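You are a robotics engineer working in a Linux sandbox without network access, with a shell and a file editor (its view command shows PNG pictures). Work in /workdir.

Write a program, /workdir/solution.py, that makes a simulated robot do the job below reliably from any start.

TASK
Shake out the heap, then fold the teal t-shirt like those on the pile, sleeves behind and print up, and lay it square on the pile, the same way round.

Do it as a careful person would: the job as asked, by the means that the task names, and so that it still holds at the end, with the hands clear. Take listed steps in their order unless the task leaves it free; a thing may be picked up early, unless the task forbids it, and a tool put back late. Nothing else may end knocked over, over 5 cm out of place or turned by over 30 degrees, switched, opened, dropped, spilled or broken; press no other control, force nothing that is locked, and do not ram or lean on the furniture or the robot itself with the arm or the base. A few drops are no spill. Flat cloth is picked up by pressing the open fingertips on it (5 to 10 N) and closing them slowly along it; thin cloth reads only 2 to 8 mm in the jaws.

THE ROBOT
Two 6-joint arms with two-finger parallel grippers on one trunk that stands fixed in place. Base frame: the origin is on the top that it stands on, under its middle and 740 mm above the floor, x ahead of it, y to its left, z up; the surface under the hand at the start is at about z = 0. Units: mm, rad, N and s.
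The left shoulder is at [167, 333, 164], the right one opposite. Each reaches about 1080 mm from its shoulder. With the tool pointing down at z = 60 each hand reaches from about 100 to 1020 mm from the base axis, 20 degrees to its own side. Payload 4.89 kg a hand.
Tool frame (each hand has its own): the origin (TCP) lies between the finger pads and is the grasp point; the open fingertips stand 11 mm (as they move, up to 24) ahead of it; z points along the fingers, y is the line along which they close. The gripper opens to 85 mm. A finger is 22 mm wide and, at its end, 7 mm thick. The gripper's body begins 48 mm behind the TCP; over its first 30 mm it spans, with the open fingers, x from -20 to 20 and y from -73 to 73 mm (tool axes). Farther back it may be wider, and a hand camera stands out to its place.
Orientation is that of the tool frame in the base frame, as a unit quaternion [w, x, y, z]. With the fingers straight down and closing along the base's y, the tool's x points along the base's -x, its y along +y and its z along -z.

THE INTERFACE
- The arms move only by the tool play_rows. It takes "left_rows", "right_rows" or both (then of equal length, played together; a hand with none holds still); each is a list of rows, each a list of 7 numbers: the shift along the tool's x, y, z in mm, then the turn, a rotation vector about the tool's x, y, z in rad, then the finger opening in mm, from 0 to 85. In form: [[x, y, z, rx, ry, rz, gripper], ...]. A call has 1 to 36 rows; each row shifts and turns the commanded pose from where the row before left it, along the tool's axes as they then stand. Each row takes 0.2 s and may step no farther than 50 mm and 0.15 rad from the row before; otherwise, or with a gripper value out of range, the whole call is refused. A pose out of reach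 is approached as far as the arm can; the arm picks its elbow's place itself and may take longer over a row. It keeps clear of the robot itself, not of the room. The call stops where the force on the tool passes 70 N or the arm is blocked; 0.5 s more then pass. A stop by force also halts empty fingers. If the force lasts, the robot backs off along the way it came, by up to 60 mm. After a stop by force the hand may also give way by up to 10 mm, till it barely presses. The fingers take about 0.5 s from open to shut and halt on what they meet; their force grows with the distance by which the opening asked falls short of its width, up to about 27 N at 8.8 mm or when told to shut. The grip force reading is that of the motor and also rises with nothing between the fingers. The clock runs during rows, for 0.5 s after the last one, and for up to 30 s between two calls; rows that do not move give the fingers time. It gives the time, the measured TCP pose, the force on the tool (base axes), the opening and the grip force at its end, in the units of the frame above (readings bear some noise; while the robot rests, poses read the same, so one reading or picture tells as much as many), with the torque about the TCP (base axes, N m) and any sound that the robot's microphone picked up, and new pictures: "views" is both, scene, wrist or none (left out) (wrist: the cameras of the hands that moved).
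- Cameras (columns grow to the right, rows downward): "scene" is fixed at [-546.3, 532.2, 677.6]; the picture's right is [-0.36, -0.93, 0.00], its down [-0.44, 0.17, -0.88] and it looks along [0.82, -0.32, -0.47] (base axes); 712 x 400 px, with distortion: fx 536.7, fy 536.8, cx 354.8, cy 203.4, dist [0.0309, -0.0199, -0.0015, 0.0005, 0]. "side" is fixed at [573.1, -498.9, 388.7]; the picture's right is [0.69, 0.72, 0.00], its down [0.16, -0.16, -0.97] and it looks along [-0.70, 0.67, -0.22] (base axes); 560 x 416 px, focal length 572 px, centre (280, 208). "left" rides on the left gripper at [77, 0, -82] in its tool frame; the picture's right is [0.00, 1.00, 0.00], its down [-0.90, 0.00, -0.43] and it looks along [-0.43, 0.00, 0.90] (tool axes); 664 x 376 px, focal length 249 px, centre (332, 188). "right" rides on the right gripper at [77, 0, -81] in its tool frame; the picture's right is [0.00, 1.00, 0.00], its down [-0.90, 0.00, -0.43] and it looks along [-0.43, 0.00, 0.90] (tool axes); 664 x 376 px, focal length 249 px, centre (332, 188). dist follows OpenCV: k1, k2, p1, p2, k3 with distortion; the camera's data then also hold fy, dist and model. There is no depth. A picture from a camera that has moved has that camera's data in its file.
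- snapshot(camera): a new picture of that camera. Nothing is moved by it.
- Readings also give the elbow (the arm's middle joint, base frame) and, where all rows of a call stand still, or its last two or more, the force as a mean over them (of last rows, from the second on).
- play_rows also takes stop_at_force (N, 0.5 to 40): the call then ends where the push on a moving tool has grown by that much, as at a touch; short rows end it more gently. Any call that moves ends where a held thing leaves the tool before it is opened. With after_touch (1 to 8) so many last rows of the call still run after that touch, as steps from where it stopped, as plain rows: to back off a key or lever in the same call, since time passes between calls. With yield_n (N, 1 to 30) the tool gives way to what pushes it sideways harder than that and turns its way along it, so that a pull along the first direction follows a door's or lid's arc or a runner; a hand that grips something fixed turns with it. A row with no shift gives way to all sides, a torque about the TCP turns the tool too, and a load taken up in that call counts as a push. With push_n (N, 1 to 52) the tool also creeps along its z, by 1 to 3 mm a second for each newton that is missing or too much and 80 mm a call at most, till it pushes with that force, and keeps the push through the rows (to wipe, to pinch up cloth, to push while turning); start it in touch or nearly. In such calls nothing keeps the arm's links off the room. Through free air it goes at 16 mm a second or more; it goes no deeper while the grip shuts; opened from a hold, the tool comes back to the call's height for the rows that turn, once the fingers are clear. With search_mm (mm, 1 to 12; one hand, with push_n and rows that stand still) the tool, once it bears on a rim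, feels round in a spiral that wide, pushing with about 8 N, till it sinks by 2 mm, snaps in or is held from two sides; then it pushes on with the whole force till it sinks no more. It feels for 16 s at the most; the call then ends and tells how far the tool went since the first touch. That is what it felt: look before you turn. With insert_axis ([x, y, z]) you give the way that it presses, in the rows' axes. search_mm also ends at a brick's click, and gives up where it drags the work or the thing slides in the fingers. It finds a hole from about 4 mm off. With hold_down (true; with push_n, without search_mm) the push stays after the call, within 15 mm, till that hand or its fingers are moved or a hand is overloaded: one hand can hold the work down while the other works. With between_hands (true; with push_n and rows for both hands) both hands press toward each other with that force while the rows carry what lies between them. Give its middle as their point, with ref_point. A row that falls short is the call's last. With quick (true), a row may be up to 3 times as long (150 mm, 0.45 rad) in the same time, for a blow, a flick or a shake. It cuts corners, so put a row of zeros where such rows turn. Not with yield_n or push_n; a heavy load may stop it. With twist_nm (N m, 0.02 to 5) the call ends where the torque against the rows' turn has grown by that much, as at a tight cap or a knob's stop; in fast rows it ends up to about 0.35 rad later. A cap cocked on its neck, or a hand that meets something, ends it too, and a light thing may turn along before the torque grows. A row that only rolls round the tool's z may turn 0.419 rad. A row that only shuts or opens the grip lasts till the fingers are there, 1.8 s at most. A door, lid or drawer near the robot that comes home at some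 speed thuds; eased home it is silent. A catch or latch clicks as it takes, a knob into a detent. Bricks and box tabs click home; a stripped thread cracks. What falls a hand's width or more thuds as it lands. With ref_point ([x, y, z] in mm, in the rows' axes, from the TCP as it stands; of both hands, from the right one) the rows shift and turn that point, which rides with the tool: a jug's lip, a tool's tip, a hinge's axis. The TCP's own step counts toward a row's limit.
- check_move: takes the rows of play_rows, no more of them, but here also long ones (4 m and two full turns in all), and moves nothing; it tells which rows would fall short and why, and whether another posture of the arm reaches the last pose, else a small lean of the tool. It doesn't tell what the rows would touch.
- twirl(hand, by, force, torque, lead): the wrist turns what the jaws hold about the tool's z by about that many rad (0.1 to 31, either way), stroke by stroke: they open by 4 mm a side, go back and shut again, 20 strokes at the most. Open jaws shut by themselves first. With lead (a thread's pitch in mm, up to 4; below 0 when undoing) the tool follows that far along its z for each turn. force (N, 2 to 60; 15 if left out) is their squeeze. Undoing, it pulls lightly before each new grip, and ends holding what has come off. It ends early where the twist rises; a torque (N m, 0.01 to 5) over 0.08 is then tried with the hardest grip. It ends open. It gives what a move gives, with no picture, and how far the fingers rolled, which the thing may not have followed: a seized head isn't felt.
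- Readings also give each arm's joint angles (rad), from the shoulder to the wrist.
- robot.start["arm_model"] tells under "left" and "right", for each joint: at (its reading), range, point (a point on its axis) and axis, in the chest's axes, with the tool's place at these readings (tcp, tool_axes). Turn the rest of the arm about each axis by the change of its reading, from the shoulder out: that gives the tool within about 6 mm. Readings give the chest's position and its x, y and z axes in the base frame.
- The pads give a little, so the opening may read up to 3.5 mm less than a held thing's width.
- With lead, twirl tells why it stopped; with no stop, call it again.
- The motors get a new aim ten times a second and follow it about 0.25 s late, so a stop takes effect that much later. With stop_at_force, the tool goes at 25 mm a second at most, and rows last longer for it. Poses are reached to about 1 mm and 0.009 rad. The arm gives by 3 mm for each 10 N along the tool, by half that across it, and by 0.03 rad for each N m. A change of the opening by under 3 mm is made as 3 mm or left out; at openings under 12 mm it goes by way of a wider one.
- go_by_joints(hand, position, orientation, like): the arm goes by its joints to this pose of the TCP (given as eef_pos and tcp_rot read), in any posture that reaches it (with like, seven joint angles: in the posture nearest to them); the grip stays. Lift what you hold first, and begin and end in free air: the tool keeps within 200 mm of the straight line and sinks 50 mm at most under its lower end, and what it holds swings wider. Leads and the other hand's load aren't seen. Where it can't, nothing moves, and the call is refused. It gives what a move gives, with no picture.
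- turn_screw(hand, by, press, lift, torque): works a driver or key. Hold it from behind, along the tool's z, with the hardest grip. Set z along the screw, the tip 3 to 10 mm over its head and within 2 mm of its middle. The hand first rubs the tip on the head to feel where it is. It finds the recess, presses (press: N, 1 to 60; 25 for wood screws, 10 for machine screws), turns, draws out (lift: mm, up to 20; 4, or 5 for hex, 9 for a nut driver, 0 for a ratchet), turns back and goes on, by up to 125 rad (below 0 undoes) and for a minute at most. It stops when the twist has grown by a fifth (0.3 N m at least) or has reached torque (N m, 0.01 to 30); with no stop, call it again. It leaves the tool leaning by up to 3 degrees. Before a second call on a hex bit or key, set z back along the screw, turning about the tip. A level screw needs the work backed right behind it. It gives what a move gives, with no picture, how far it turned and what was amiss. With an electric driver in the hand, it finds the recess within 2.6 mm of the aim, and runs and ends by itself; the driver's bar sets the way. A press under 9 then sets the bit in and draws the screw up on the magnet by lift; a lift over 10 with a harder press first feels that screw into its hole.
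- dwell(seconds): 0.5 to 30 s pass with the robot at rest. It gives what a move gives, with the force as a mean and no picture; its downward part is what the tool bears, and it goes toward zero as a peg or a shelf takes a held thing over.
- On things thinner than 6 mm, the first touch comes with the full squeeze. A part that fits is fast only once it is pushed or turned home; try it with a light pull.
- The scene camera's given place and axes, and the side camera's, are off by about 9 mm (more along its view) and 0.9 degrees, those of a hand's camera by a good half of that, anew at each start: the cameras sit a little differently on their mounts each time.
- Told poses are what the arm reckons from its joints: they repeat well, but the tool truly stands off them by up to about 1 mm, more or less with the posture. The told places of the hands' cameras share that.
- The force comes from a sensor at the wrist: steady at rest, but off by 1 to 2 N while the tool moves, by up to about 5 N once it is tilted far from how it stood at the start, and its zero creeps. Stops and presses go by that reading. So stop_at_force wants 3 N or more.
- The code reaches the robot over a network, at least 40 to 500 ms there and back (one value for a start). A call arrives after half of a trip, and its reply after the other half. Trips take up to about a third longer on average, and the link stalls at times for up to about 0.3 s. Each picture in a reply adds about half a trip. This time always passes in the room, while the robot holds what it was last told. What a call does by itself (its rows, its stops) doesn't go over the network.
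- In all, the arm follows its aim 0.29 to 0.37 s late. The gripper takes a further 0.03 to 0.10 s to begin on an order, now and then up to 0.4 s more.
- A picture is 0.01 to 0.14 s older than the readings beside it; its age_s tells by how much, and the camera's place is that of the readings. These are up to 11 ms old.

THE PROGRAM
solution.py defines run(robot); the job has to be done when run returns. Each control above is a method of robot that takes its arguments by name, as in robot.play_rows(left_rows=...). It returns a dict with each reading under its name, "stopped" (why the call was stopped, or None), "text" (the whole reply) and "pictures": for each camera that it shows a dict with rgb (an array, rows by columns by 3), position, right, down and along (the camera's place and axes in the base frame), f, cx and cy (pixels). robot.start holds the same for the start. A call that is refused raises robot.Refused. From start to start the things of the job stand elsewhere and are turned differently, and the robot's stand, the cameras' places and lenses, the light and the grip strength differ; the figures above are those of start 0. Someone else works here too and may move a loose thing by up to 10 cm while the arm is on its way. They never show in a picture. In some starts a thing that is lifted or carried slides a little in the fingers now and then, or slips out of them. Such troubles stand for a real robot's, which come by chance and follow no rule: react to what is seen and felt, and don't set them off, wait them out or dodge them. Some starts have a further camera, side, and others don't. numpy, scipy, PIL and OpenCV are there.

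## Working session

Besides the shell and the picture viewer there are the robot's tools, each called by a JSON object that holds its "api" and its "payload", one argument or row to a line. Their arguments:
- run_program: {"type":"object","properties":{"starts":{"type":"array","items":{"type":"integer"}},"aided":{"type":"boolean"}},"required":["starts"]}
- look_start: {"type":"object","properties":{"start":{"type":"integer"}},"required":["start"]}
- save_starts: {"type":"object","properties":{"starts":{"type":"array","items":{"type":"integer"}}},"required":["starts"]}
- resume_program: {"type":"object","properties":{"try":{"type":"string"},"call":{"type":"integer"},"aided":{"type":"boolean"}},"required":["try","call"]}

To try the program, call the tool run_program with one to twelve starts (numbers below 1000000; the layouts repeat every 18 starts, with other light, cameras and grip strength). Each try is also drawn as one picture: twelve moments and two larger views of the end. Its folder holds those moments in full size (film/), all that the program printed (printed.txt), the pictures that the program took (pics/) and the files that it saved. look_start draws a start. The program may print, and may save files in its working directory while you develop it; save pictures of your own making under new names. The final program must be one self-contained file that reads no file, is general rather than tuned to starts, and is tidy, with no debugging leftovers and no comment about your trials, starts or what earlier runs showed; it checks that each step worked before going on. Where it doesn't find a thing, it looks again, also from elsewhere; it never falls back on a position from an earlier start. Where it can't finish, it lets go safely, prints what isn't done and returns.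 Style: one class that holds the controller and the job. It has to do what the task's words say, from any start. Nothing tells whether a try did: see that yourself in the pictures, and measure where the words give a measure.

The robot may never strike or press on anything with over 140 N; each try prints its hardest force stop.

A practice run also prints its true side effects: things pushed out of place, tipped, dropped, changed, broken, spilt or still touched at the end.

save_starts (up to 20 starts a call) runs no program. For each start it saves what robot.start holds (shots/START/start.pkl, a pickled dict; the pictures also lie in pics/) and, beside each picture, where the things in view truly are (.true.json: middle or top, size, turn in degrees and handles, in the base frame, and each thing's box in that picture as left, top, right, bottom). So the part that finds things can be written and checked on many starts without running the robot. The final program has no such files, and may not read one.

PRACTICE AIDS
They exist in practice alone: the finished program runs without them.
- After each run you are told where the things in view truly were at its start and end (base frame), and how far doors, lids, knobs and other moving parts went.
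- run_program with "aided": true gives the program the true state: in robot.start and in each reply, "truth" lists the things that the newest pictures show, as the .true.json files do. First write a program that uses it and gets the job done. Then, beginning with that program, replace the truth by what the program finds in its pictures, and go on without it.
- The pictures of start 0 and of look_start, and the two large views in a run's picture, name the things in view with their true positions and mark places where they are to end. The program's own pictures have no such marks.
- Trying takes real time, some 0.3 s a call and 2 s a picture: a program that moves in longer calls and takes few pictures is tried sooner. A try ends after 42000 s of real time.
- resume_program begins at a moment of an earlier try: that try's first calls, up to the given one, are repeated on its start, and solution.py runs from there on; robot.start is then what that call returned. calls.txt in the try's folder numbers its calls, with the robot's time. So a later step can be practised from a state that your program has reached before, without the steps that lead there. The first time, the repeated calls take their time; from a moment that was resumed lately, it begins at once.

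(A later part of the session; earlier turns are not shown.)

```bash
cd /workdir; cat dev/a_arm.py
```

```text
"""Shakes out a heaped t-shirt, folds it and lays it on the pile of folded ones.

A hand's pose is [x, y, z, yaw, lean x, lean y, opening]: the place of the shut fingertips (mm), the turn
about the vertical and the way the fingers point off straight down (degrees), and the finger opening (mm).
Pictures are spread over a grid on the table, on which all things are found.
"""
import itertools
from types import SimpleNamespace

import cv2
import numpy as np
from scipy.optimize import least_squares
from scipy.spatial.transform import Rotation

HANDS = ("left", "right")
SIDE = {"left": 1.0, "right": -1.0}
X, Y, Z, YAW, LEAN_X, LEAN_Y, GRIP = range(7)
LEAN, TURNS = slice(LEAN_X, GRIP), slice(YAW, GRIP)
TIP = 24.0
BERTH = np.array([-5] * 13 + [0] * 10 + [42] * 7 + [0] * 3)
CELL = 2.0
GRID_X, GRID_Y = np.meshgrid(np.arange(0, 860, CELL), np.arange(-640, 780, CELL), indexing="ij")
# Half of the flat shirt's outline: distance down from the top of the neck, and sideways from the middle (mm).
OUTLINE = np.array([(16, 0), (11, 35), (0, 55), (43, 153), (116, 274), (208, 222), (199, 178), (270, 177), (484, 173), (484, 0)], float)
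NAPE, NECK, SHOULDER, CUFF, ARMPIT, WAIST, HEM, HEM_MIDDLE = 0, 2, 3, 4, 6, 7, 8, 9
LENGTH, WIDTH, LAYER = OUTLINE[HEM, 0], 2 * OUTLINE[HEM, 1], 1.3


def unit(v):
    v = np.asarray(v, float)
    return v / max(np.linalg.norm(v), 1e-9)


def across(v):
    return np.array([-v[1], v[0]])


def heading(degrees):
    return np.array([np.cos(np.radians(degrees)), np.sin(np.radians(degrees))])


def bearing(v):
    return np.degrees(np.arctan2(v[1], v[0]))


def wrap(angle, near=0.0, period=360.0):
    return (angle - near + period / 2) % period - period / 2 + near


def apart(a, b):
    return np.linalg.norm(np.asarray(a)[..., :2] - np.asarray(b)[..., :2], axis=-1)


class Trouble(Exception):
    """A step did not come out as planned."""


class ShirtFolder:
    def __init__(self, robot):
        self.robot = robot
        self.state = robot.start
        self.base = {h: np.array(robot.start["arm_model"][h]["point"][0][:2], float) for h in HANDS}
        self.grip = {h: min(85.0, self.width(h)) for h in HANDS}
        self.random = np.random.default_rng(0)
        self.mount = {h: np.zeros(6) for h in HANDS}
        self.wall, self.shelf = 700.0, 690.0
        self.clutter = np.zeros(GRID_X.shape, bool)
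        self.free = np.full(GRID_X.shape, 999.0)
        self.clutter_top = 62.0
        self.pile = None
        self.middle = 60.0
        self.site = None
        self.held = []
        self.untwisted = 0

    # ------------------------------------------------------------------ the arms' model

    @staticmethod
    def rotations(poses):
        poses = np.atleast_2d(poses)
        zero = np.zeros(len(poses))
        lean = Rotation.from_rotvec(np.radians(np.column_stack([poses[:, LEAN_Y], -poses[:, LEAN_X], zero])))
        spin = Rotation.from_rotvec(np.radians(np.column_stack([zero, zero, poses[:, YAW]])))
        return (lean * spin).as_matrix() @ np.diag([-1.0, 1.0, -1.0])

    @staticmethod
    def retreat(opening):
        """How far the open fingertips stand behind the shut ones."""
        return 57.0 * (1 - np.sqrt(1 - (max(opening / 2 - 5, 0) / 57.0) ** 2))

    def width(self, hand):
        return self.state[hand + "_grip_width"]

    def force(self, hand):
        return np.array(self.state[hand + "_ft_force"], float)

    def pose(self, hand):
        w, x, y, z = self.state[hand + "_tcp_rot"]
        rot = Rotation.from_quat([x, y, z, w]).as_matrix()
        tip = np.array(self.state[hand + "_eef_pos"], float) + TIP * rot[:, 2]
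        lean = unit(rot[:2, 2]) * np.degrees(np.arccos(np.clip(-rot[2, 2], -1, 1)))
        upright = Rotation.from_rotvec(np.radians([-lean[1], lean[0], 0])).as_matrix() @ rot
        joints = np.degrees(self.state[hand + "_joint angles"])
        yaw = wrap(bearing(-upright[:2, 0]), SIDE[hand] * (joints[-1] - joints[0]))
        return np.array([*tip, yaw, *lean, self.grip[hand]])

    def poses(self):
        return {h: self.pose(h) for h in HANDS}

    def skeleton(self, hand, poses):
        """Spheres that wrap the arm at these poses, and how far each pose is from a limit or a thing (mm)."""
        poses = np.atleast_2d(poses)
        side, up = SIDE[hand], np.array([0.0, 0.0, 1.0])
        tx, ty, tz = np.moveaxis(self.rotations(poses), 2, 0)
        tip = poses[:, :3]
        wrist = tip - (242 + TIP) * tz
        foot = np.array([*self.base[hand], 164.0])
        offset = wrist - foot
        rho = np.hypot(offset[:, 0], offset[:, 1])
        pan = np.arctan2(offset[:, 1], offset[:, 0]) + side * np.arcsin(np.minimum(134 / rho, 1))
        out = np.column_stack([np.cos(pan), np.sin(pan), 0 * pan])
        inward = side * np.cross(out, up)
        link = side * np.cross(inward, tz)
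        link /= np.linalg.norm(link, axis=1, keepdims=True)
        knuckle = wrist - 100 * link
        r, h = ((knuckle - foot) * out).sum(1), knuckle[:, 2] - foot[2]
        span = np.hypot(r, h)
        rise = np.arctan2(r, h) - np.arccos(np.clip((425 ** 2 + span ** 2 - 392 ** 2) / (850 * span), -1, 1))
        elbow = foot + 425 * (np.sin(rise)[:, None] * out + np.cos(rise)[:, None] * up)
        cuff, shoulder = knuckle - 127 * inward, foot + 138 * inward
        roll = wrap(np.degrees(np.arctan2((link * ty).sum(1), -(link * tx).sum(1))), np.degrees(pan) - poses[:, YAW])
        half = poses[:, GRIP, None] / 2
        tool = [(tip - 22 * tz + k * (half + 4) * ty, 16) for k in (-1, 1)]
        tool += [(tip - 55 * tz + k * (20 + 0.8 * half) * ty, 21) for k in (-1, 1)]
        tool += [(tip - 80 * tz + k * (16 + 0.7 * half) * ty, 30) for k in (-1, 1)]
        tool += [(tip - 112 * tz + 84 * tx, 34), (tip - 135 * tz + 50 * tx, 22)]
        tool += [(tip - d * tz, 44) for d in (135, 180, 225, 275)] + [(wrist - 50 * link, 44)]
        fore = [(knuckle - 10 * link, 46), (knuckle - 65 * inward, 44), (cuff, 48)]
        fore += [(cuff + (elbow - cuff) * t, 42 + 14 * t) for t in (0.17, 0.34, 0.5, 0.67, 0.84, 1.0)]
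        upper = [(elbow + 70 * inward, 60), (elbow + 145 * inward, 62)]
        upper += [(shoulder + (elbow - foot) * t, 48) for t in (0.17, 0.34, 0.5, 0.67, 0.84)]
        upper += [(shoulder + 10 * inward, 64), (foot + 70 * inward, 62), (foot + 0 * out, 64), (foot - 110 * up + 0 * out, 76)]
        parts = tool + fore + upper
        centres = np.stack([c for c, _ in parts], 1)
        radii = np.array([r for _, r in parts], float)
        n, m = len(tool), len(tool) + len(fore)
        own = np.minimum(self.gap(centres[:, :n + 1], radii[:n + 1], centres[:, m + 2:], (radii + 0.5 * BERTH)[m + 2:]),
                         self.gap(centres[:, :n - 1], radii[:n - 1], centres[:, n + 3:m], radii[n + 3:m]))
        own = np.minimum(own, self.gap(centres[:, 6:8], radii[6:8], centres[:, n + 2:n + 3], radii[n + 2:n + 3]))
        post = np.array([[[-0.08 * z, 0.0, z] for z in range(40, 960, 70)]])
        things = np.hypot(self.lookup(self.free, centres[:, :n]), np.maximum(centres[:, :n, 2] - self.clutter_top, 0))
        margins = [own - 12, 808 - span, span - 165, rho - 175, 3 * (168 - np.abs(roll)),
                   self.gap(centres[:, :m + 2], radii[:m + 2], post, np.full(post.shape[1], 50.0)) - 10,
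                   (things - radii[:n]).min(1) + 4, (centres[:, 2:m, 2] - radii[2:m]).min(1),
                   self.wall - 8 - (centres[..., 0] + radii).max(1),
                   self.shelf - 8 - (centres[..., 1] + radii).max(1)]
        return centres, radii + BERTH, np.min(margins, 0)

    @staticmethod
    def gap(a, ra, b, rb):
        distance = np.linalg.norm(a[..., :, None, :] - b[..., None, :, :], axis=-1)
        return (distance - ra[:, None] - rb).min((-1, -2))

    def room(self, poses):
        """The room (mm) of the left arm, of the right arm and between the two, at each pair of poses."""
        (a, ra, ma), (b, rb, mb) = (self.skeleton(h, poses[h]) for h in HANDS)
        return np.array(np.broadcast_arrays(ma, mb, self.gap(a, ra, b, rb) - 15))

    def clearance(self, tracks):
        """The least room that the arms have along these waypoints, a tight first one left aside."""
        room = self.room(self.sample(tracks, 45.0, 12.0))
        return (room[:, 1:] - np.minimum(room[:, :1], 0)).min()

    def ease(self, tracks, others=None):
        """These waypoints with the hands turned and leant just as far as it takes to give the arms room."""
        tracks = {h: np.array(t, float) for h, t in tracks.items()}
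        still = {h: (others or self.poses())[h] for h in HANDS if h not in tracks}
        scale = np.array([22.0, 11.0, 11.0])
        best = np.zeros((len(tracks), 3))
        for i in range(len(next(iter(tracks.values())))):
            before = best
            off_base = np.array([[0, *unit(self.base[h] - t[i, :2]) * max(270 - apart(t[i], self.base[h]), 0) / 60] for h, t in tracks.items()])
            for spread in (0.0, 1.6, 1.1, 0.7, 0.45, 0.3, 0.18):
                tries = best + spread * self.random.normal(size=(70 if spread else 3, *best.shape))
                tries[:3] = best, 0.5 * best, off_base
                poses = {h: t[i] + np.pad(tries[:, k] * scale, ((0, 0), (3, 1))) for k, (h, t) in enumerate(tracks.items())}
                lack = np.maximum(11 - self.room({**still, **poses}), 0)
                cost = (lack ** 2).sum(0) / 5 + (tries ** 2 + 0.6 * (tries - before) ** 2).sum((1, 2))
                best = tries[cost.argmin()]
                if cost.min() < 1.5:
                    break
            for k, track in enumerate(tracks.values()):
                track[i, TURNS] += best[k] * scale
        return {h: list(t) for h, t in tracks.items()}

    # ------------------------------------------------------------------ motion

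    def complete(self, tracks, start=None):
        """Both hands' waypoints from where they stand; a hand with none, or with fewer, holds still."""
        count = max(len(t) for t in tracks.values())
        full = {}
        for hand, pose in (start or self.poses()).items():
            track = [pose, *tracks.get(hand, [])]
            full[hand] = np.array(track + track[-1:] * (count + 1 - len(track)), float)
        return full

    @staticmethod
    def sample(tracks, step, turn):
        change = np.array([np.diff(t, axis=0) for t in tracks.values()])
        spin, tilt = np.abs(change[..., YAW]), np.linalg.norm(change[..., LEAN], axis=2)
        swing = np.sqrt(spin ** 2 + tilt ** 2 + 0.8 * spin * tilt)
        length = np.linalg.norm(change[..., :3], axis=2) + TIP * np.radians(tilt + 0.6 * spin)
        counts = np.ceil(np.maximum(length / step, swing / turn).max(0) - 1e-6).clip(1).astype(int)
        times = np.concatenate([[0]] + [i + np.arange(1, n + 1) / n for i, n in enumerate(counts)])
        return {h: np.column_stack([np.interp(times, np.arange(len(t)), c) for c in t.T]) for h, t in tracks.items()}

    def rows(self, tracks, step, turn):
        rows = {}
        for hand, poses in self.sample(tracks, step, turn).items():
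            rot = self.rotations(poses)
            tcp = poses[:, :3] - TIP * rot[:, :, 2]
            shift = np.einsum("nji,nj->ni", rot[:-1], np.diff(tcp, axis=0))
            twist = Rotation.from_matrix(rot[:-1].transpose(0, 2, 1) @ rot[1:]).as_rotvec()
            rows[hand + "_rows"] = np.column_stack([shift, twist, poses[1:, GRIP].clip(0, 85)]).tolist()
        return rows

    def permitted(self, tracks):
        """Whether the robot itself finds these waypoints in reach."""
        full = self.complete(tracks)
        for step in (80, 120, 200, 400):
            rows = self.rows(full, step, step / 4)
            if len(rows["left_rows"]) <= 36:
                break
        try:
            reply = self.robot.check_move(**{k: v[:36] for k, v in rows.items()})
        except self.robot.Refused:
            return True
        return not any("fall short" in key for key in reply)

    def play(self, tracks, step=110.0, turn=20.0, views="none", check=True, **options):
        """Moves the hands through their waypoints, `step` mm and `turn` degrees a row at most."""
        full = self.complete(tracks)
        if check and self.clearance(full) < -8:
            raise Trouble("no clear way for the arms")
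        if step > 48 or turn > 8:
            options["quick"] = True
        rows = self.rows({h: full[h] for h in tracks}, step, turn)
        count = len(next(iter(rows.values())))
        for first in range(0, count, 36):
            part = {k: v[first:first + 36] for k, v in rows.items()}
            self.send(**part, views=views if first + 36 >= count else "none", **options)
            if self.state["stopped"]:
                break
        if self.state["stopped"] and "stop_at_force" not in options:
            raise Trouble(self.state["stopped"])
        if not options.keys() & {"stop_at_force", "push_n"}:
            if any(np.linalg.norm(self.pose(h)[:3] - full[h][-1, :3]) > 25 for h in tracks):
                raise Trouble("a hand fell short")

    def send(self, **call):
        try:
            self.state = self.robot.play_rows(**call)
        except self.robot.Refused as refusal:
            raise Trouble(f"a move was refused: {refusal}") from None
        self.grip.update({h: call[h + "_rows"][-1][-1] for h in HANDS if h + "_rows" in call})

    @staticmethod
    def vary(pose, shift=(), z=None, grip=None):
        pose = np.array(pose, float)
        pose[:len(shift)] += shift
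        if z is not None:
            pose[Z] = z
        if grip is not None:
            pose[GRIP] = grip
        return pose

    def rest(self, hand):
        return np.array([420, 40 + 400 * SIDE[hand], 380, 0, 0, 0, 85.0])

    def route(self, goals, height=150.0, patience=0):
        """A clear way to these poses that crosses the table no lower than `height`, or None."""
        now = self.poses()
        lift = {h: self.vary(now[h], z=max(now[h][Z], 60)) for h in goals}
        rise = {h: self.vary(now[h], z=max(now[h][Z], height)) for h in goals}
        over = {h: self.vary(goals[h], z=max(goals[h][Z], height)) for h in goals}
        home = {h: np.array([450, 30 + 300 * SIDE[h], 300, -20 * SIDE[h], 0, 0, now[h][GRIP]]) for h in goals}

        def detour(start):
            noise = [60, 60, 60, 25, 12, 12, 0] * self.random.normal(size=(len(goals), 7))
            via = {h: start[h] + (home[h] - start[h]) * self.random.random() + n for h, n in zip(goals, noise)}
            return {h: self.vary(pose, z=max(pose[Z], height)) for h, pose in via.items()}

        def ways():
            for stops in ([rise, over], [rise, home, over], [lift, over], [lift, home, over]):
                for order in [(None,) * 2] + list(itertools.product(goals, repeat=2)):
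                    way = [stops[0]]
                    for start, end, first in zip(stops, stops[1:], order):
                        way += [{h: end[h] if first in (None, h) else start[h] for h in goals}, end]
                    yield way + [goals]
            for _ in range(patience):
                yield [lift, detour(rise), detour(over), over, goals]

        refusals = 0
        for way in ways():
            way = [b for a, b in zip([now] + way, way) if any(np.abs(a[h] - b[h]).max() > 0.5 for h in goals)] or [goals]
            tracks = {h: [stop[h] for stop in way] for h in goals}
            if self.clearance(self.complete(tracks)) >= -3:
                if self.permitted(tracks):
                    return tracks
                refusals += 1
                if refusals > 3 + patience / 20:
                    break
        return None

    def travel(self, goals, views="none"):
        way = self.route(goals, patience=600)
        if way is None:
            raise Trouble("no clear way for the arms")
        self.play(way, step=130, turn=24, views=views)

    # ------------------------------------------------------------------ grasping

    @staticmethod
    def corner_spot(corner, depth=16.0, opening=38.0):
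        """A place to gather a corner: the jaws close across it."""
        return SimpleNamespace(point=corner.point - depth * corner.outward, outward=corner.outward, opening=opening, layers=0, floor=0.0)

    @staticmethod
    def edge_spot(edge, outward, layers, depth, beyond=7.0):
        """A place to take all layers of an edge: one finger pins them `depth` inside it, the other sweeps them in."""
        return SimpleNamespace(point=edge - depth * outward, outward=outward, opening=depth + beyond, layers=layers, floor=0.0)

    def closing(self, spot, grasp, opening):
        """The pose at this opening on the way to a grasp, with the fingertips touching."""
        pose = self.vary(grasp, grip=opening)
        sideways = np.radians(np.linalg.norm(grasp[LEAN]))
        pose[Z] = spot.floor + 10 * np.sin(sideways) - self.retreat(opening) * np.cos(sideways)
        if spot.layers:
            gap = max(opening, 2.4 * LAYER * spot.layers - 3)
            tilt = np.arcsin(max(LAYER * spot.layers - 1.5, 0) / (gap + 7))
            pose[:2] += gap / 2 * np.cos(tilt) * spot.outward
            pose[Z] += LAYER * spot.layers - gap / 2 * np.sin(tilt)
            pose[LEAN] -= np.degrees(tilt) * spot.outward
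        return pose

    def grasp_options(self, hand, spot):
        """Postures in which this hand can pinch at the spot, the spheres round the arm in each, and their cost."""
        poses, cost = [], []
        pan = bearing(spot.point - self.base[hand]) + 15 * SIDE[hand]
        swings, leans = ((0, 12, -12), (0, 6, -6, 13, -13, 22, -22)) if spot.layers else ((0, 22, -22), (0, 12, -12, 24, -24, 36, -36))
        for flip, swing, lean in itertools.product((0, 180), swings, leans):
            yaw = wrap(bearing(spot.outward) + 90 * bool(spot.layers) + flip + swing, pan)
            poses.append([*(spot.point + 8 * np.sign(lean) * heading(yaw)), 0, yaw, *(lean * heading(yaw)), 0])
            cost.append((abs(lean) + abs(swing) * 1.2) * (2 if spot.layers else 1) + abs(yaw - pan) / 12)
        starts = np.array([self.closing(spot, np.array(pose), spot.opening) for pose in poses])
        centres, radii, margin = self.skeleton(hand, starts)
        keep = (margin > 0) & (self.skeleton(hand, starts + [0, 0, 60, 0, 0, 0, 0])[2] > 0)
        return np.array(poses)[keep], centres[keep], radii, (np.array(cost) - np.minimum(margin, 24) / 3)[keep]

    def plan_grasp(self, spots, sequel):
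        """Picks hands and postures for pinching at the spots so that the moves after it are possible too.

        sequel(shut, spot_of) gives those moves' waypoints from the poses of the shut hands, or None.
        """
        choices = []
        for order in itertools.permutations(HANDS, len(spots)):
            options = [self.grasp_options(h, spot) for h, spot in zip(order, spots)]
            if any(len(option[0]) == 0 for option in options):
                continue
            reach = sum(apart(spot.point, self.base[h]) for h, spot in zip(order, spots)) / 15
            if len(order) == 1:
                choices += [(cost + reach, order, [pose]) for pose, cost in zip(options[0][0], options[0][3])]
                continue
            (pa, a, ra, ca), (pb, b, rb, cb) = options
            room = self.gap(a[:, None], ra, b[None], rb) - 12
            choices += [(ca[i] + cb[j] + reach - min(room[i, j], 30) / 3, order, [pa[i], pb[j]]) for i, j in np.argwhere(room > 0)]
        tried = []
        for _, order, poses in sorted(choices, key=lambda choice: choice[0]):
            yaws = np.array([pose[YAW] for pose in poses])
            if sum(order == o and np.abs(yaws - y).max() < 90 for o, y in tried) >= 2:
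                continue
            tried.append((order, yaws))
            grasps, spot_of = dict(zip(order, poses)), dict(zip(order, spots))
            after = sequel({h: self.closing(spot_of[h], grasps[h], 0) for h in order}, spot_of)
            hover = {h: self.vary(self.closing(spot_of[h], grasps[h], spot_of[h].opening), (0, 0, 22)) if h in grasps
                     else self.rest(h) for h in HANDS}
            after = after and self.ease(after, hover)
            way = after and self.clearance(self.complete(after, hover)) > -3 and self.route(hover, patience=40)
            if way and self.permitted({h: way[h] + after.get(h, []) for h in HANDS}):
                return SimpleNamespace(grasps=grasps, spot_of=spot_of, way=way, tracks=after)
        return None

    def pinch(self, plan, press=7.0):
        """Sets the open fingertips down on the planned spots and closes them along the cloth."""
        self.play(plan.way, step=130, turn=24)
        strokes = {h: np.array([self.closing(spot, plan.grasps[h], spot.opening * part) for part in (1, 1, 0.8, 0.6, 0.4, 0.2, 0, 0)])
                   for h, spot in plan.spot_of.items()}
        high = list(strokes)
        for _ in range(2):
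            self.play({h: [self.vary(strokes[h][0], (0, 0, -1))] for h in high}, step=5.5, turn=8, check=False, stop_at_force=6)
            high = [h for h in strokes if self.pose(h)[Z] > strokes[h][0, Z] + 3 and self.force(h)[Z] < 2]
            if not high:
                break
        for hand, stroke in strokes.items():
            above = self.pose(hand)[Z] - stroke[0, Z]
            if above > 22:
                raise Trouble("something lies under the fingers")
            stroke[:, Z] += above
            stroke[::2, :2] += 1.3 * heading(stroke[0, YAW])
        self.play({h: list(stroke) for h, stroke in strokes.items()}, step=40, turn=8, check=False, push_n=press)
        self.check_hold(strokes)

    def check_hold(self, hands):
        if min(self.width(h) for h in hands) < 0.8:
            raise Trouble("the fingers hold no cloth")

    def release(self, wipes, gap=26.0):
        """Opens the fingers, draws each hand off along its wipe, which smooths the pinched bit, and lifts it."""
        tracks = {}
        for hand, wipe in wipes.items():
            now = self.vary(self.pose(hand), grip=self.width(hand) + gap)
            rise = gap / 2 * abs(np.radians(now[LEAN]) @ across(heading(now[YAW])))
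            tracks[hand] = [self.vary(now, (*wipe * part, rise + z)) for part, z in ((0.3, 0), (0.6, 1), (0.8, 3), (1, 12), (1, 45))]
        if self.clearance(self.complete(tracks)) < -3:
            tracks = self.ease(tracks)
        self.play(tracks, step=45, turn=8, check=False)

    def let_go(self):
        """Lowers whatever is held, opens the hands and lifts them clear."""
        holding = [h for h in HANDS if self.grip[h] < 10]
        if any(self.width(h) > 0.8 and self.pose(h)[Z] > 140 for h in holding):
            low = self.ease({h: [self.vary(self.pose(h), z=min(self.pose(h)[Z], 110))] for h in holding})
            if self.clearance(self.complete(low)) > -8:
                self.play(low, step=40, turn=8, check=False)
        if holding:
            self.play({h: [self.vary(self.pose(h), (0, 0, 4 * i), grip=50) for i in (1, 2, 3)] for h in holding},
                      step=40, turn=8, check=False)
        self.play(self.ease({h: [self.vary(p, z=max(p[Z], 160))] for h, p in self.poses().items()}), 45, 8, check=False)
```

```bash
cd /workdir; cat dev/b_see.py
```

```text
    # ------------------------------------------------------------------ cameras

    def picture(self, hand):
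        """The hand camera's newest picture, with its place corrected for the way it sits on its mount."""
        raw = self.state["pictures"][hand]
        axes = np.column_stack([raw["right"], raw["down"], raw["along"]])
        return SimpleNamespace(hand=hand, rgb=raw["rgb"], f=raw["f"], centre=np.array([raw["cx"], raw["cy"]]),
                               place=np.array(raw["position"], float) + axes @ self.mount[hand][:3],
                               axes=axes @ Rotation.from_rotvec(self.mount[hand][3:]).as_matrix())

    def photograph(self, goals):
        """Moves the open hands to these poses, or as near as there is room, and takes their pictures."""
        goals = self.ease({h: [[*goals[h], 85.0] if h in goals else self.rest(h)] for h in HANDS})
        self.travel({h: goals[h][0] for h in HANDS}, views="wrist")
        for hand in HANDS:
            if hand not in self.state["pictures"]:
                self.state["pictures"][hand] = self.robot.snapshot(camera=hand)["pictures"][hand]
        return {h: self.picture(h) for h in HANDS}

    @staticmethod
    def past_fingers(u, v):
        """Whether these directions of a hand camera pass its open fingers."""
        return (v < 0.12) | ((np.abs(u) < 0.26) & (v < 0.6)) | (v < 0.12 + 0.6 * (np.abs(u) - 0.64))

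    def features(self, picture):
        grey = cv2.cvtColor(picture.rgb, cv2.COLOR_RGB2GRAY).astype(np.float32)
        grey = (255 * np.sqrt(grey / np.percentile(grey, 97)).clip(0, 1)).astype(np.uint8)
        points, marks = cv2.SIFT_create(0, 4, 0.012, 12, 1.4, True).detectAndCompute(grey, None)
        uv = (np.array([p.pt for p in points]) + 0.5 - picture.centre) / picture.f
        keep = self.past_fingers(uv[:, 0], uv[:, 1] + 0.03)
        rays = np.column_stack([uv, np.ones(len(uv))])[keep]
        return SimpleNamespace(rays=rays / np.linalg.norm(rays, axis=1, keepdims=True),
                               marks=np.sqrt(marks / marks.sum(1, keepdims=True))[keep],
                               sizes=np.array([p.size for p in points])[keep])

    @staticmethod
    def meeting(a, ray_a, b, ray_b):
        """By what angle two rays miss each other, how far along each they come closest, and their angle's sine."""
        normal = np.cross(ray_a, ray_b)
        sine = np.maximum(np.linalg.norm(normal, axis=-1), 1e-6)
        far_a, far_b = ((np.cross(b - a, ray) * normal).sum(-1) / sine ** 2 for ray in (ray_b, ray_a))
        return ((b - a) * normal).sum(-1) / sine / np.maximum(np.hypot(far_a, far_b), 1), far_a, far_b, sine

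    def calibrate(self, pictures):
        """Finds how the hand cameras sit on their mounts, from the marks that several pictures share."""
        found, matches = [self.features(p) for p in pictures], []
        for i, j in itertools.combinations(range(len(pictures)), 2):
            a, b = found[i], found[j]
            ray_a, ray_b = (a.rays @ pictures[i].axes.T)[:, None], (b.rays @ pictures[j].axes.T)[None]
            miss, far_a, far_b, sine = self.meeting(pictures[i].place, ray_a, pictures[j].place, ray_b)
            point = pictures[i].place + far_a[..., None] * ray_a
            likely = (np.abs(miss) < 0.04) & (np.minimum(far_a, far_b) > 100) & (np.maximum(far_a, far_b) < 1100)
            likely &= (sine > 0.15) & (point[..., Z] > -40) & ((point[..., Z] < 170) | (point[..., Y] > self.shelf))
            likely &= np.minimum(*(apart(point, self.base[h]) for h in HANDS)) > 130
            likely &= np.abs(np.log(np.abs(a.sizes[:, None] * far_a / (b.sizes * far_b + 1e-9)) + 1e-9)) < 0.43
            unlike = np.where(likely, np.sqrt(np.maximum(2 - 2 * a.marks @ b.marks.T, 0)), 2)
            best, two = unlike.argmin(1), np.partition(unlike, 1, axis=1)
            sure = (unlike.argmin(0)[best] == np.arange(len(best))) & (two[:, 0] < np.minimum(0.42, 0.8 * two[:, 1]))
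            matches += [(i, j, *a.rays[p], *b.rays[best[p]], np.hypot(a.sizes[p], b.sizes[best[p]])) for p in np.flatnonzero(sure)]
        if len(matches) < 60:
            return
        matches = np.array(matches)
        i, j = matches[:, :2].T.astype(int)
        places, axes = np.array([p.place for p in pictures]), np.array([p.axes for p in pictures])
        owner, usual = [HANDS.index(p.hand) for p in pictures], np.array([4.5] * 3 + [0.008] * 3)

        def misses(guess):
            mount = (guess.reshape(2, 6) * usual)[owner]
            turned = axes @ Rotation.from_rotvec(mount[:, 3:]).as_matrix()
            moved = places + np.einsum("nij,nj->ni", axes, mount[:, :3])
            miss = self.meeting(moved[i], np.einsum("nij,nj->ni", turned[i], matches[:, 2:5]),
                                moved[j], np.einsum("nij,nj->ni", turned[j], matches[:, 5:8]))[0]
            return miss / np.hypot(0.0012, 0.00018 * matches[:, 8])

        guess = np.zeros(12)
        for tolerance in np.geomspace(18, 2, 12):
            weights = 1 / (1 + (misses(guess) / tolerance) ** 2)
            guess = least_squares(lambda g: np.r_[misses(g) * weights, g], guess, max_nfev=5).x
        self.mount = dict(zip(HANDS, guess.reshape(2, 6) * usual))
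        for picture in pictures:
            picture.place = picture.place + picture.axes @ self.mount[picture.hand][:3]
            picture.axes = picture.axes @ Rotation.from_rotvec(self.mount[picture.hand][3:]).as_matrix()

    def plan_view(self, picture, z):
        """The picture spread over the grid at height z, white-balanced on the table, and where it is valid."""
        local = (np.stack([GRID_X, GRID_Y, np.full_like(GRID_X, z)], -1) - picture.place) @ picture.axes
        uv = local[..., :2] / np.maximum(local[..., 2:], 1.0)
        pixel = (picture.centre + picture.f * uv - 0.5).astype(np.float32)
        valid = (pixel > 0).all(-1) & (pixel < np.array(picture.rgb.shape[1::-1]) - 1).all(-1)
        valid &= self.past_fingers(uv[..., 0], uv[..., 1])
        view = cv2.remap(cv2.GaussianBlur(picture.rgb.astype(np.float32), (0, 0), 0.6), pixel, None, cv2.INTER_LINEAR)
        sample = view[valid & (GRID_X > 100) & (GRID_X < 720) & (np.abs(GRID_Y) < 470)][::7]
        grey = sample[np.ptp(sample, axis=1) < 0.3 * sample.max(1)]
        return view / np.maximum(np.median(grey if len(grey) > 200 else sample, axis=0), 1), valid

    @staticmethod
    def colours(view):
        """How teal and how warm (the print's orange and yellow) each cell is, from 0 to 1."""
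        r, g, b = np.moveaxis(view, -1, 0)
        teal = np.clip((g - r) / (g + r + 0.06) / 0.27, 0, 1) * (b < 1.16 * g + 0.02)
        warm = np.clip(((r - b) / (r + b + 0.06) - 0.1) / 0.3, 0, 1) * (r > 0.55)
        return teal, warm

    def merge(self, pictures, z=2.0, skip_pile=False):
        """What these pictures together show at height z: cloth, the print's warm colours, and the colour of each cell."""
        total, layers = 0, 0
        for picture in pictures:
            view, valid = self.plan_view(picture, z)
            if skip_pile:
                rim = self.box(self.pile, 14)
                shade = picture.place[:2] + (rim - picture.place[:2]) * (picture.place[Z] - z) / (picture.place[Z] - self.pile.top)
                valid &= ~self.filled(np.vstack([rim, shade]))
            teal, warm = self.colours(view)
            weight = valid / (apart(np.stack([GRID_X, GRID_Y], -1), picture.place) ** 2 + 250.0 ** 2) ** 2 * 1e11
            total, layers = total + weight, layers + np.dstack([np.maximum(teal, warm), warm, view]) * weight[..., None]
        mean = layers / np.maximum(total, 1e-9)[..., None]
        table = (GRID_X > 20) & (GRID_X < self.wall) & (GRID_Y < 590) & (GRID_Y > -580)
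        return SimpleNamespace(cloth=(mean[..., 0] > 0.55) & table, warm=(mean[..., 1] > 0.4) & table, seen=total > 0, colour=mean[..., 2:])

    # ------------------------------------------------------------------ shapes on the grid

    @staticmethod
    def index(points):
        return np.round((np.asarray(points)[..., :2] - [GRID_X[0, 0], GRID_Y[0, 0]]) / CELL).astype(int)

    def lookup(self, grid, points):
        index = self.index(points).clip(0, np.array(grid.shape) - 1)
        return grid[index[..., 0], index[..., 1]]

    def filled(self, points):
        hull = cv2.convexHull(self.index(points)[:, ::-1].astype(np.int32))
        return cv2.fillConvexPoly(np.zeros(GRID_X.shape, np.uint8), hull, 1) > 0

    @staticmethod
    def box(shape, margin=0.0):
        return np.array([shape.centre + i * (shape.length / 2 + margin) * shape.axis + j * (shape.width / 2 + margin) * across(shape.axis)
                         for i, j in ((1, 1), (1, -1), (-1, -1), (-1, 1))])

    @staticmethod
    def blobs(mask, least=4000.0):
        mask = cv2.morphologyEx(mask.astype(np.uint8), cv2.MORPH_OPEN, cv2.getStructuringElement(cv2.MORPH_CROSS, (3, 3)))
        mask = cv2.morphologyEx(mask, cv2.MORPH_CLOSE, np.ones((3, 3), np.uint8))
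        contours = cv2.findContours(mask, cv2.RETR_EXTERNAL, cv2.CHAIN_APPROX_NONE)[0]
        found = [cv2.drawContours(np.zeros_like(mask), [c], 0, 1, -1) > 0 for c in contours if cv2.contourArea(c) * CELL ** 2 > least]
        return sorted(found, key=lambda blob: -blob.sum())

    @staticmethod
    def cells(mask):
        return np.column_stack([GRID_X[mask], GRID_Y[mask]])

    @staticmethod
    def distance(mask):
        """How far each cell is from the mask (mm)."""
        return CELL * np.minimum(cv2.distanceTransform((~mask).astype(np.uint8), cv2.DIST_L2, 5), 999)

    @staticmethod
    def outline(mask):
        contours = cv2.findContours(mask.astype(np.uint8), cv2.RETR_EXTERNAL, cv2.CHAIN_APPROX_NONE)[0]
        return max(contours, key=len)[:, 0, ::-1] * CELL + [GRID_X[0, 0], GRID_Y[0, 0]]

    def corners(self, mask, radius=36.0):
        """The outline's jutting points, each with its outward direction and the share of cloth round it."""
        rim, inside = self.outline(mask), self.cells(mask)
        disc = cv2.getStructuringElement(cv2.MORPH_ELLIPSE, (2 * int(radius / CELL) + 1,) * 2).astype(np.float32)
        share = self.lookup(cv2.filter2D(mask.astype(np.float32), -1, disc / disc.sum()), rim)
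        found = []
        for i in np.argsort(share):
            if share[i] < 0.44 and all(apart(rim[i], corner.point) > 45 for corner in found):
                outward = unit(rim[i] - inside[apart(inside, rim[i]) < 45].mean(0))
                found.append(SimpleNamespace(point=rim[i], outward=outward, share=share[i]))
        return found

    def rectangle(self, mask, towards):
        """The rectangle that the mask fills, with its axis as near to `towards` as it goes."""
        points = self.cells(mask)
        angle = wrap(cv2.minAreaRect(points.astype(np.float32))[2], bearing(towards), 90)
        axis = heading(angle)
        (back, front), (right, left) = (np.percentile(points @ way, (1.5, 98.5)) for way in (axis, across(axis)))
        length, width = (front - back) / 0.97, (left - right) / 0.97
        return SimpleNamespace(centre=axis * (back + front) / 2 + across(axis) * (left + right) / 2, axis=axis,
                               length=length, width=width, fill=len(points) * CELL ** 2 / (length * width))

    # ------------------------------------------------------------------ the workplace

    def survey(self):
        """Looks over the table from several sides: sets the cameras right and finds the wall, the pile and other things."""
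        stations = [((380, 280, 490, 0, -20, 0), (380, -150, 490, 0, -20, 0)),
                    ((330, 330, 330, -80, 0, 0), (430, -60, 300, -100, 0, 0)),
                    ((480, 200, 400, -165, 10, 0), (480, -220, 330, -150, 0, 0)),
                    ((430, 160, 260, -100, 0, 15), (360, -280, 400, 60, 0, 0)),
                    ((400, 200, 330, 80, 0, 0), (520, -130, 300, 165, 0, 0)),
                    ((450, 300, 490, 0, -9, 0), (450, -200, 490, 0, -9, 0))]
        views = [self.photograph(dict(zip(HANDS, station))) for station in stations]
        self.calibrate([picture for view in views for picture in view.values()])
        self.wall = self.find_wall(views[-1].values())
        self.find_clutter(views[-1]["left"])
        self.find_pile([views[0], views[-1]])

    def find_wall(self, pictures):
        """Where the table ends ahead: the nearest line across it at which the colour changes."""
        changes = []
        for picture in pictures:
            view, valid = self.plan_view(picture, 0.0)
            strip = np.abs(GRID_Y[0] - picture.place[Y]) < 140
            shade = np.median(np.log(view[:, strip] + 0.02), axis=1)
            step = np.abs(shade[6:] - shade[:-6]).sum(1) + 4 * np.abs((shade[6:] - shade[:-6]) @ [1, 0, -1])
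            changes.append(step * valid[3:-3, strip].all(1))
        change = np.min(changes, 0) * (GRID_X[3:-3, 0] > 640)
        return GRID_X[3 + np.argmax(change > 0.6 * change.max()), 0] if change.max() > 0.12 else 730.0

    def find_clutter(self, picture):
        """Marks the table as taken from the first sharp edge on its left side outward."""
        view, valid = self.plan_view(picture, 55.0)
        shade = cv2.GaussianBlur(np.log(view.mean(-1) + 0.05).astype(np.float32), (0, 0), 1.3)
        slope = np.hypot(*np.gradient(shade))
        cloth = self.distance(np.maximum(*self.colours(view)) > 0.7) < 30
        edges = (slope > 0.035) & (self.distance(~valid) > 8) & ~cloth & (GRID_Y > 150) & (GRID_X < self.wall - 70)
        _, labels, stats, _ = cv2.connectedComponentsWithStats(edges.astype(np.uint8))
        edges &= stats[:, 2:4].max(1)[labels] * CELL > 50
        self.clutter = np.maximum.accumulate(edges | (GRID_Y > 600), axis=1)
        nearest = np.argmax(valid.any(1)) + 12
        self.clutter[:nearest] |= self.clutter[nearest]

    def find_pile(self, views):
        """Finds the squarest printed block of cloth in these pairs of pictures, and measures it from above."""
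        best, choice = 0.0, None
        for view in views:
            plan = self.merge([view["right"]], 60.0)
            for blob in self.blobs(plan.cloth, 25000):
                score = self.rectangle(blob, (1, 0)).fill + 0.2 * ((plan.warm & blob).sum() > 250)
                if score > best + 0.03:
                    best, choice = score, self.cells(blob).mean(0)
        if choice is None or not self.measure_pile(choice):
            raise Trouble("the pile can't be made out")

    def measure_pile(self, near):
        """Measures the pile from above; returns whether it showed as a clean block."""
        for _ in range(3):
            pictures = self.photograph({"right": (near[X] + 115, near[Y], 420, 0, -18, 0),
                                        "left": (near[X] + 115, near[Y] + 330, 420, 0, -18, -14)})
            close, rays = self.distance(self.filled(np.array([near]))) < 250, []
            for picture in pictures.values():
                plan = self.merge([picture], 60.0)
                blob = max(self.blobs(plan.cloth & close) or [close], key=lambda b: (b & (self.distance(~close) > 150)).sum())
                if (plan.warm & blob).sum() > 150:
                    rays += [picture.place, unit(np.array([*self.cells(plan.warm & blob).mean(0), 60.0]) - picture.place)]
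            if len(rays) < 4:
                continue
            mark = rays[0] + self.meeting(*rays)[1] * rays[1]
            blob = min(self.blobs(self.merge([pictures["right"]], mark[Z] - 8).cloth), key=lambda b: self.lookup(self.distance(b), mark))
            pile = self.rectangle(blob, self.cells(blob).mean(0) - mark[:2])
            if apart(pile.centre, near) < 45 and pile.fill > 0.85:
                pile.top, pile.mark = mark[Z], mark[:2]
                self.pile, self.clutter_top = pile, max(mark[Z], 60.0)
                self.free = self.distance(self.clutter | self.filled(self.box(pile, 6)))
                return True
            near = pile.centre
        return False
```

```bash
cd /workdir; cat dev/c_shirt.py
```

```text
    # ------------------------------------------------------------------ making out the shirt

    def look(self):
        """The loose shirt as it now lies on the table."""
        pictures = []
        for x, reach, lean in ((450, 140, -9), (340, 190, -24), (520, 300, -9)):
            pictures += self.photograph({h: (x, self.middle + reach * SIDE[h], 490, 0, lean, 0) for h in HANDS}).values()
            if len(pictures) == 2:
                self.follow_pile(pictures[-1])
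            plan = self.merge(pictures, skip_pile=True)
            blobs = self.blobs(plan.cloth)
            unseen = ~plan.seen & ~self.filled(self.box(self.pile, 90))
            if blobs and (self.distance(unseen)[blobs[0]] < 5).sum() < 12:
                break
        if not blobs:
            raise Trouble("the shirt isn't to be seen")
        return self.describe(blobs[0], plan.colour)

    def follow_pile(self, picture):
        """Measures the pile anew if the picture shows that it has been moved."""
        plan = self.merge([picture], self.pile.top)
        bare = plan.seen & self.filled(self.box(self.pile, -12)) & ~np.any([plan.cloth, *self.blobs(plan.cloth)], axis=0)
        if bare.sum() * CELL ** 2 > 1200 and self.measure_pile(self.pile.centre):
            self.choose_site()

    def describe(self, mask, colour):
        depth = cv2.GaussianBlur(self.distance(mask) - self.distance(~mask), (0, 0), 1.5)
        slope = np.gradient(depth)
        red, teal = colour[..., 0], colour[..., 1:].mean(-1) + 0.02
        ink = (red > np.median(red[mask]) + 0.3) & (depth < -12)
        shade = np.log(teal / np.median(teal[mask])).clip(-0.4, 0.15) * (self.distance(ink) > 3)
        return SimpleNamespace(mask=mask, rim=self.outline(mask), cells=self.cells(mask), area=mask.sum() * CELL ** 2,
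                               ink=self.cells(ink), shade=shade, corners=self.corners(mask),
                               depth=depth, normal=(slope[0] + 1j * slope[1]) / np.maximum(np.hypot(*slope), 1e-6))

    @staticmethod
    def local(shirt, points):
        """Points as distance down from the neck's top and sideways from the middle line."""
        return (points - shirt.top) @ np.column_stack([shirt.down, across(shirt.down)])

    @staticmethod
    def world(shirt, points):
        return shirt.top + np.asarray(points) @ np.array([shirt.down, across(shirt.down)])

    def landmark(self, shirt, which, side):
        return self.world(shirt, OUTLINE[which] * [1, side])

    @staticmethod
    def pattern(runs):
        """Points and normals, as complex numbers, along runs (side, first, last) of the flat shirt's outline."""
        points, normals = [], []
        for side, first, last in runs:
            for a, b in zip(OUTLINE[first:last], OUTLINE[first + 1:last + 1]):
                count = max(int(apart(a, b) / 9), 2)
                points += list((a + np.outer((np.arange(count) + 0.5) / count, b - a)) * [1, side])
                normals += [across(unit(b - a)) * [1, side]] * count
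        return np.array(points) @ [1, 1j], np.array(normals) @ [1, 1j]

    def agreement(self, view, pattern, places, tolerance=7.0):
        """How much of the pattern lies on the cloth's outline at each place [x, y, turn], from 0 to 1."""
        turn = np.exp(1j * np.radians(places[:, 2:]))
        points = places[:, :1] + 1j * places[:, 1:2] + turn * pattern[0]
        points = np.stack([points.real, points.imag], -1)
        facing = np.maximum((self.lookup(view.normal, points) / (turn * pattern[1])).real, 0)
        return (np.exp(-(self.lookup(view.depth, points) / tolerance) ** 2) * facing ** 4).mean(1)

    def match(self, view, runs, anchor, places):
        """The shirt's frame in which these runs fit the cloth's outline best, given rough places of one point."""
        points, normals = self.pattern(runs)
        steps, best = np.array(list(itertools.product((-1, 0, 1), repeat=3))), np.array(places, float)
        turn = 60 / np.abs(points - complex(*anchor)).mean()
        for size in (7, 5, 3.5, 2.5, 1.5, 1, 1):
            tries = (best[:, None] + steps * size * [1, 1, turn]).reshape(-1, 3)
            scores = self.agreement(view, (points - complex(*anchor), normals), tries, max(7, 2 * size))
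            best = tries[np.argsort(-scores)[:4]]
        down = heading(best[0, 2])
        return SimpleNamespace(top=best[0, :2] - anchor[0] * down - anchor[1] * across(down), down=down, score=scores.max())

    def find_sleeves(self, view):
        """The sleeves that lie flat, best first, each as the shirt's frame that it implies."""
        found = []
        for side, corner in itertools.product((1, -1), view.corners):
            places = [(*corner.point, bearing(corner.outward) - 100 * side + swing) for swing in (-15, 0, 15)]
            sleeve = self.match(view, [(side, SHOULDER, WAIST)], OUTLINE[CUFF] * [1, side], places)
            if sleeve.score > 0.7 and apart(corner.point, self.landmark(sleeve, CUFF, side)) < 30:
                sleeve.side, sleeve.cuff = side, corner
                found.append(sleeve)
        return sorted(found, key=lambda sleeve: -sleeve.score)

    def find_hem(self, view):
        """The shirt's frame by the two corners that look most like the hem's: a body apart, between straight edges."""
        off_rim, found = np.abs(view.depth), []
        for a, b in itertools.permutations(view.corners, 2):
            span, body, middle = apart(a.point, b.point), across(unit(b.point - a.point)), (a.point + b.point) / 2
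            if abs(span - WIDTH) > 60 or not self.lookup(view.mask, middle + np.outer([50, 110, 170], body)).all():
                continue
            misfit = self.lookup(off_rim, np.linspace(a.point, b.point, 15)).mean() + abs(span - WIDTH + 5) / 8
            for corner in (a, b):
                misfit += min(self.lookup(off_rim, corner.point + np.outer(np.arange(20, 200, 15), heading(bearing(body) + swing))).mean()
                              + abs(swing) / 4 for swing in range(-24, 25, 3))
            rank = misfit + 6 * (self.was_held(a) + self.was_held(b)) * (view.area < 140000)
            found.append(SimpleNamespace(top=middle + LENGTH * body, down=-body, corners={1: b, -1: a}, misfit=misfit, rank=rank))
        return min((hem for hem in found if hem.misfit < 28), key=lambda hem: hem.rank, default=None)

    def find_shirt(self, view, guesses):
        """The frame in which the flat shirt's whole outline fits the cloth best."""
        middle = np.array([LENGTH / 2, 0])
        return self.match(view, [(side, NAPE, HEM_MIDDLE) for side in (1, -1)], middle,
                          [(*self.world(guess, middle), bearing(guess.down)) for guess in guesses])

    def misfit(self, view, shirt, left=300.0, right=300.0, length=LENGTH):
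        """By how much (mm²) the cloth falls short of the shirt's outline, folded in to these limits, and exceeds it."""
        outline = np.vstack([OUTLINE, OUTLINE[::-1] * [1, -1]])
        flat = cv2.fillPoly(np.zeros(GRID_X.shape, np.uint8), [self.index(self.world(shirt, outline))[:, ::-1].astype(np.int32)], 1) > 0
        flat &= self.filled(self.world(shirt, [(-10, left), (length + 1, left), (length + 1, -right), (-10, -right)]))
        missing = self.local(shirt, self.cells(flat & (view.depth > 8)))
        beyond = self.local(shirt, self.cells(view.mask & (self.distance(flat) > 12)))
        return SimpleNamespace(missing=len(missing) * CELL ** 2, missing_middle=(np.abs(missing[:, 1]) < 130).sum() * CELL ** 2,
                               excess=((beyond[:, 0] > 0) | (np.abs(beyond[:, 1]) > min(left, right))).sum() * CELL ** 2)

    def find_cuffs(self, view, shirt):
        """The outline's two points that lie farthest out to the sides, at the shoulders' end of the shirt."""
        u, v = self.local(shirt, view.rim).T
        return {side: self.rim_point(view, view.rim[(side * v - 0.15 * u - 0.5 * np.maximum(u - 220, 0)).argmax()]) for side in (1, -1)}

    def find_flap(self, view, shirt):
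        """The flap that the shoulders form when a shirt has hung by its cuffs, or None if they aren't turned over so.

        It gives two points of the crease, and two of the flap's edge if that shows as a dark line on top.
        """
        crease = {side: self.reach(view, shirt, np.array([300, 90 * side]), np.array([-1, 0])) for side in (1, -1)}
        depths = [point[0] for point in crease.values()]
        if min(depths) < 70 or max(depths) > 195 or np.ptp(depths) > 45:
            return None
        edges, contrasts = {}, []
        for side, (depth, middle) in crease.items():
            lines = np.array(list(itertools.product(np.arange(2 * depth - 60, 2 * depth - 4, 2), np.arange(0.2, 0.7, 0.06))))
            out = np.arange(-16, 50, 2.0)
            points = np.stack(np.broadcast_arrays(lines[:, :1] - lines[:, 1:] * out, middle + side * out), -1)
            line, *beyond = (self.lookup(view.shade, self.world(shirt, points + [gap, 0])).mean(1) for gap in (0, 8, 13, 18))
            contrast = np.min(beyond, 0) - line
            edges[side] = self.world(shirt, (lines[contrast.argmax(), 0], middle))
            contrasts.append(contrast.max())
        return SimpleNamespace(crease={side: self.world(shirt, point) for side, point in crease.items()}, edges=edges,
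                               on_top=np.mean(contrasts) > 0.075, contrasts=contrasts)

    def print_up(self, view, shirt):
        """Whether some of the print shows where it would on a shirt that lies on its back."""
        u, v = self.local(shirt, view.ink).T
        return ((u > 150) & (u < 300) & (np.abs(v) < 120)).sum() > 15

    def was_held(self, corner):
        return any(apart(corner.point, place) < 60 for place in self.held)

    def rim_point(self, view, point):
        """The outline where it comes nearest to the point, and the way out from there."""
        edge = view.rim[apart(view.rim, point).argmin()]
        return SimpleNamespace(point=edge, outward=unit(edge - view.cells[apart(view.cells, edge) < 45].mean(0)))

    def corner_near(self, view, point, within):
        corners = [corner for corner in view.corners if apart(corner.point, point) < within]
        return min(corners, key=lambda c: apart(c.point, point) + 250 * c.share, default=None)

    def reach(self, view, shirt, point, way, width=8.0):
        """Where the cloth ends on the line through a point along `way`; all three in the shirt's frame."""
        offset = self.local(shirt, view.cells) - point
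        band = offset[np.abs(offset @ across(way)) < width] @ way
        if len(band) < 20:
            raise Trouble("the cloth doesn't lie where it should")
        return point + (np.sort(band)[-int(width / CELL)] + CELL / 2) * np.array(way)
```

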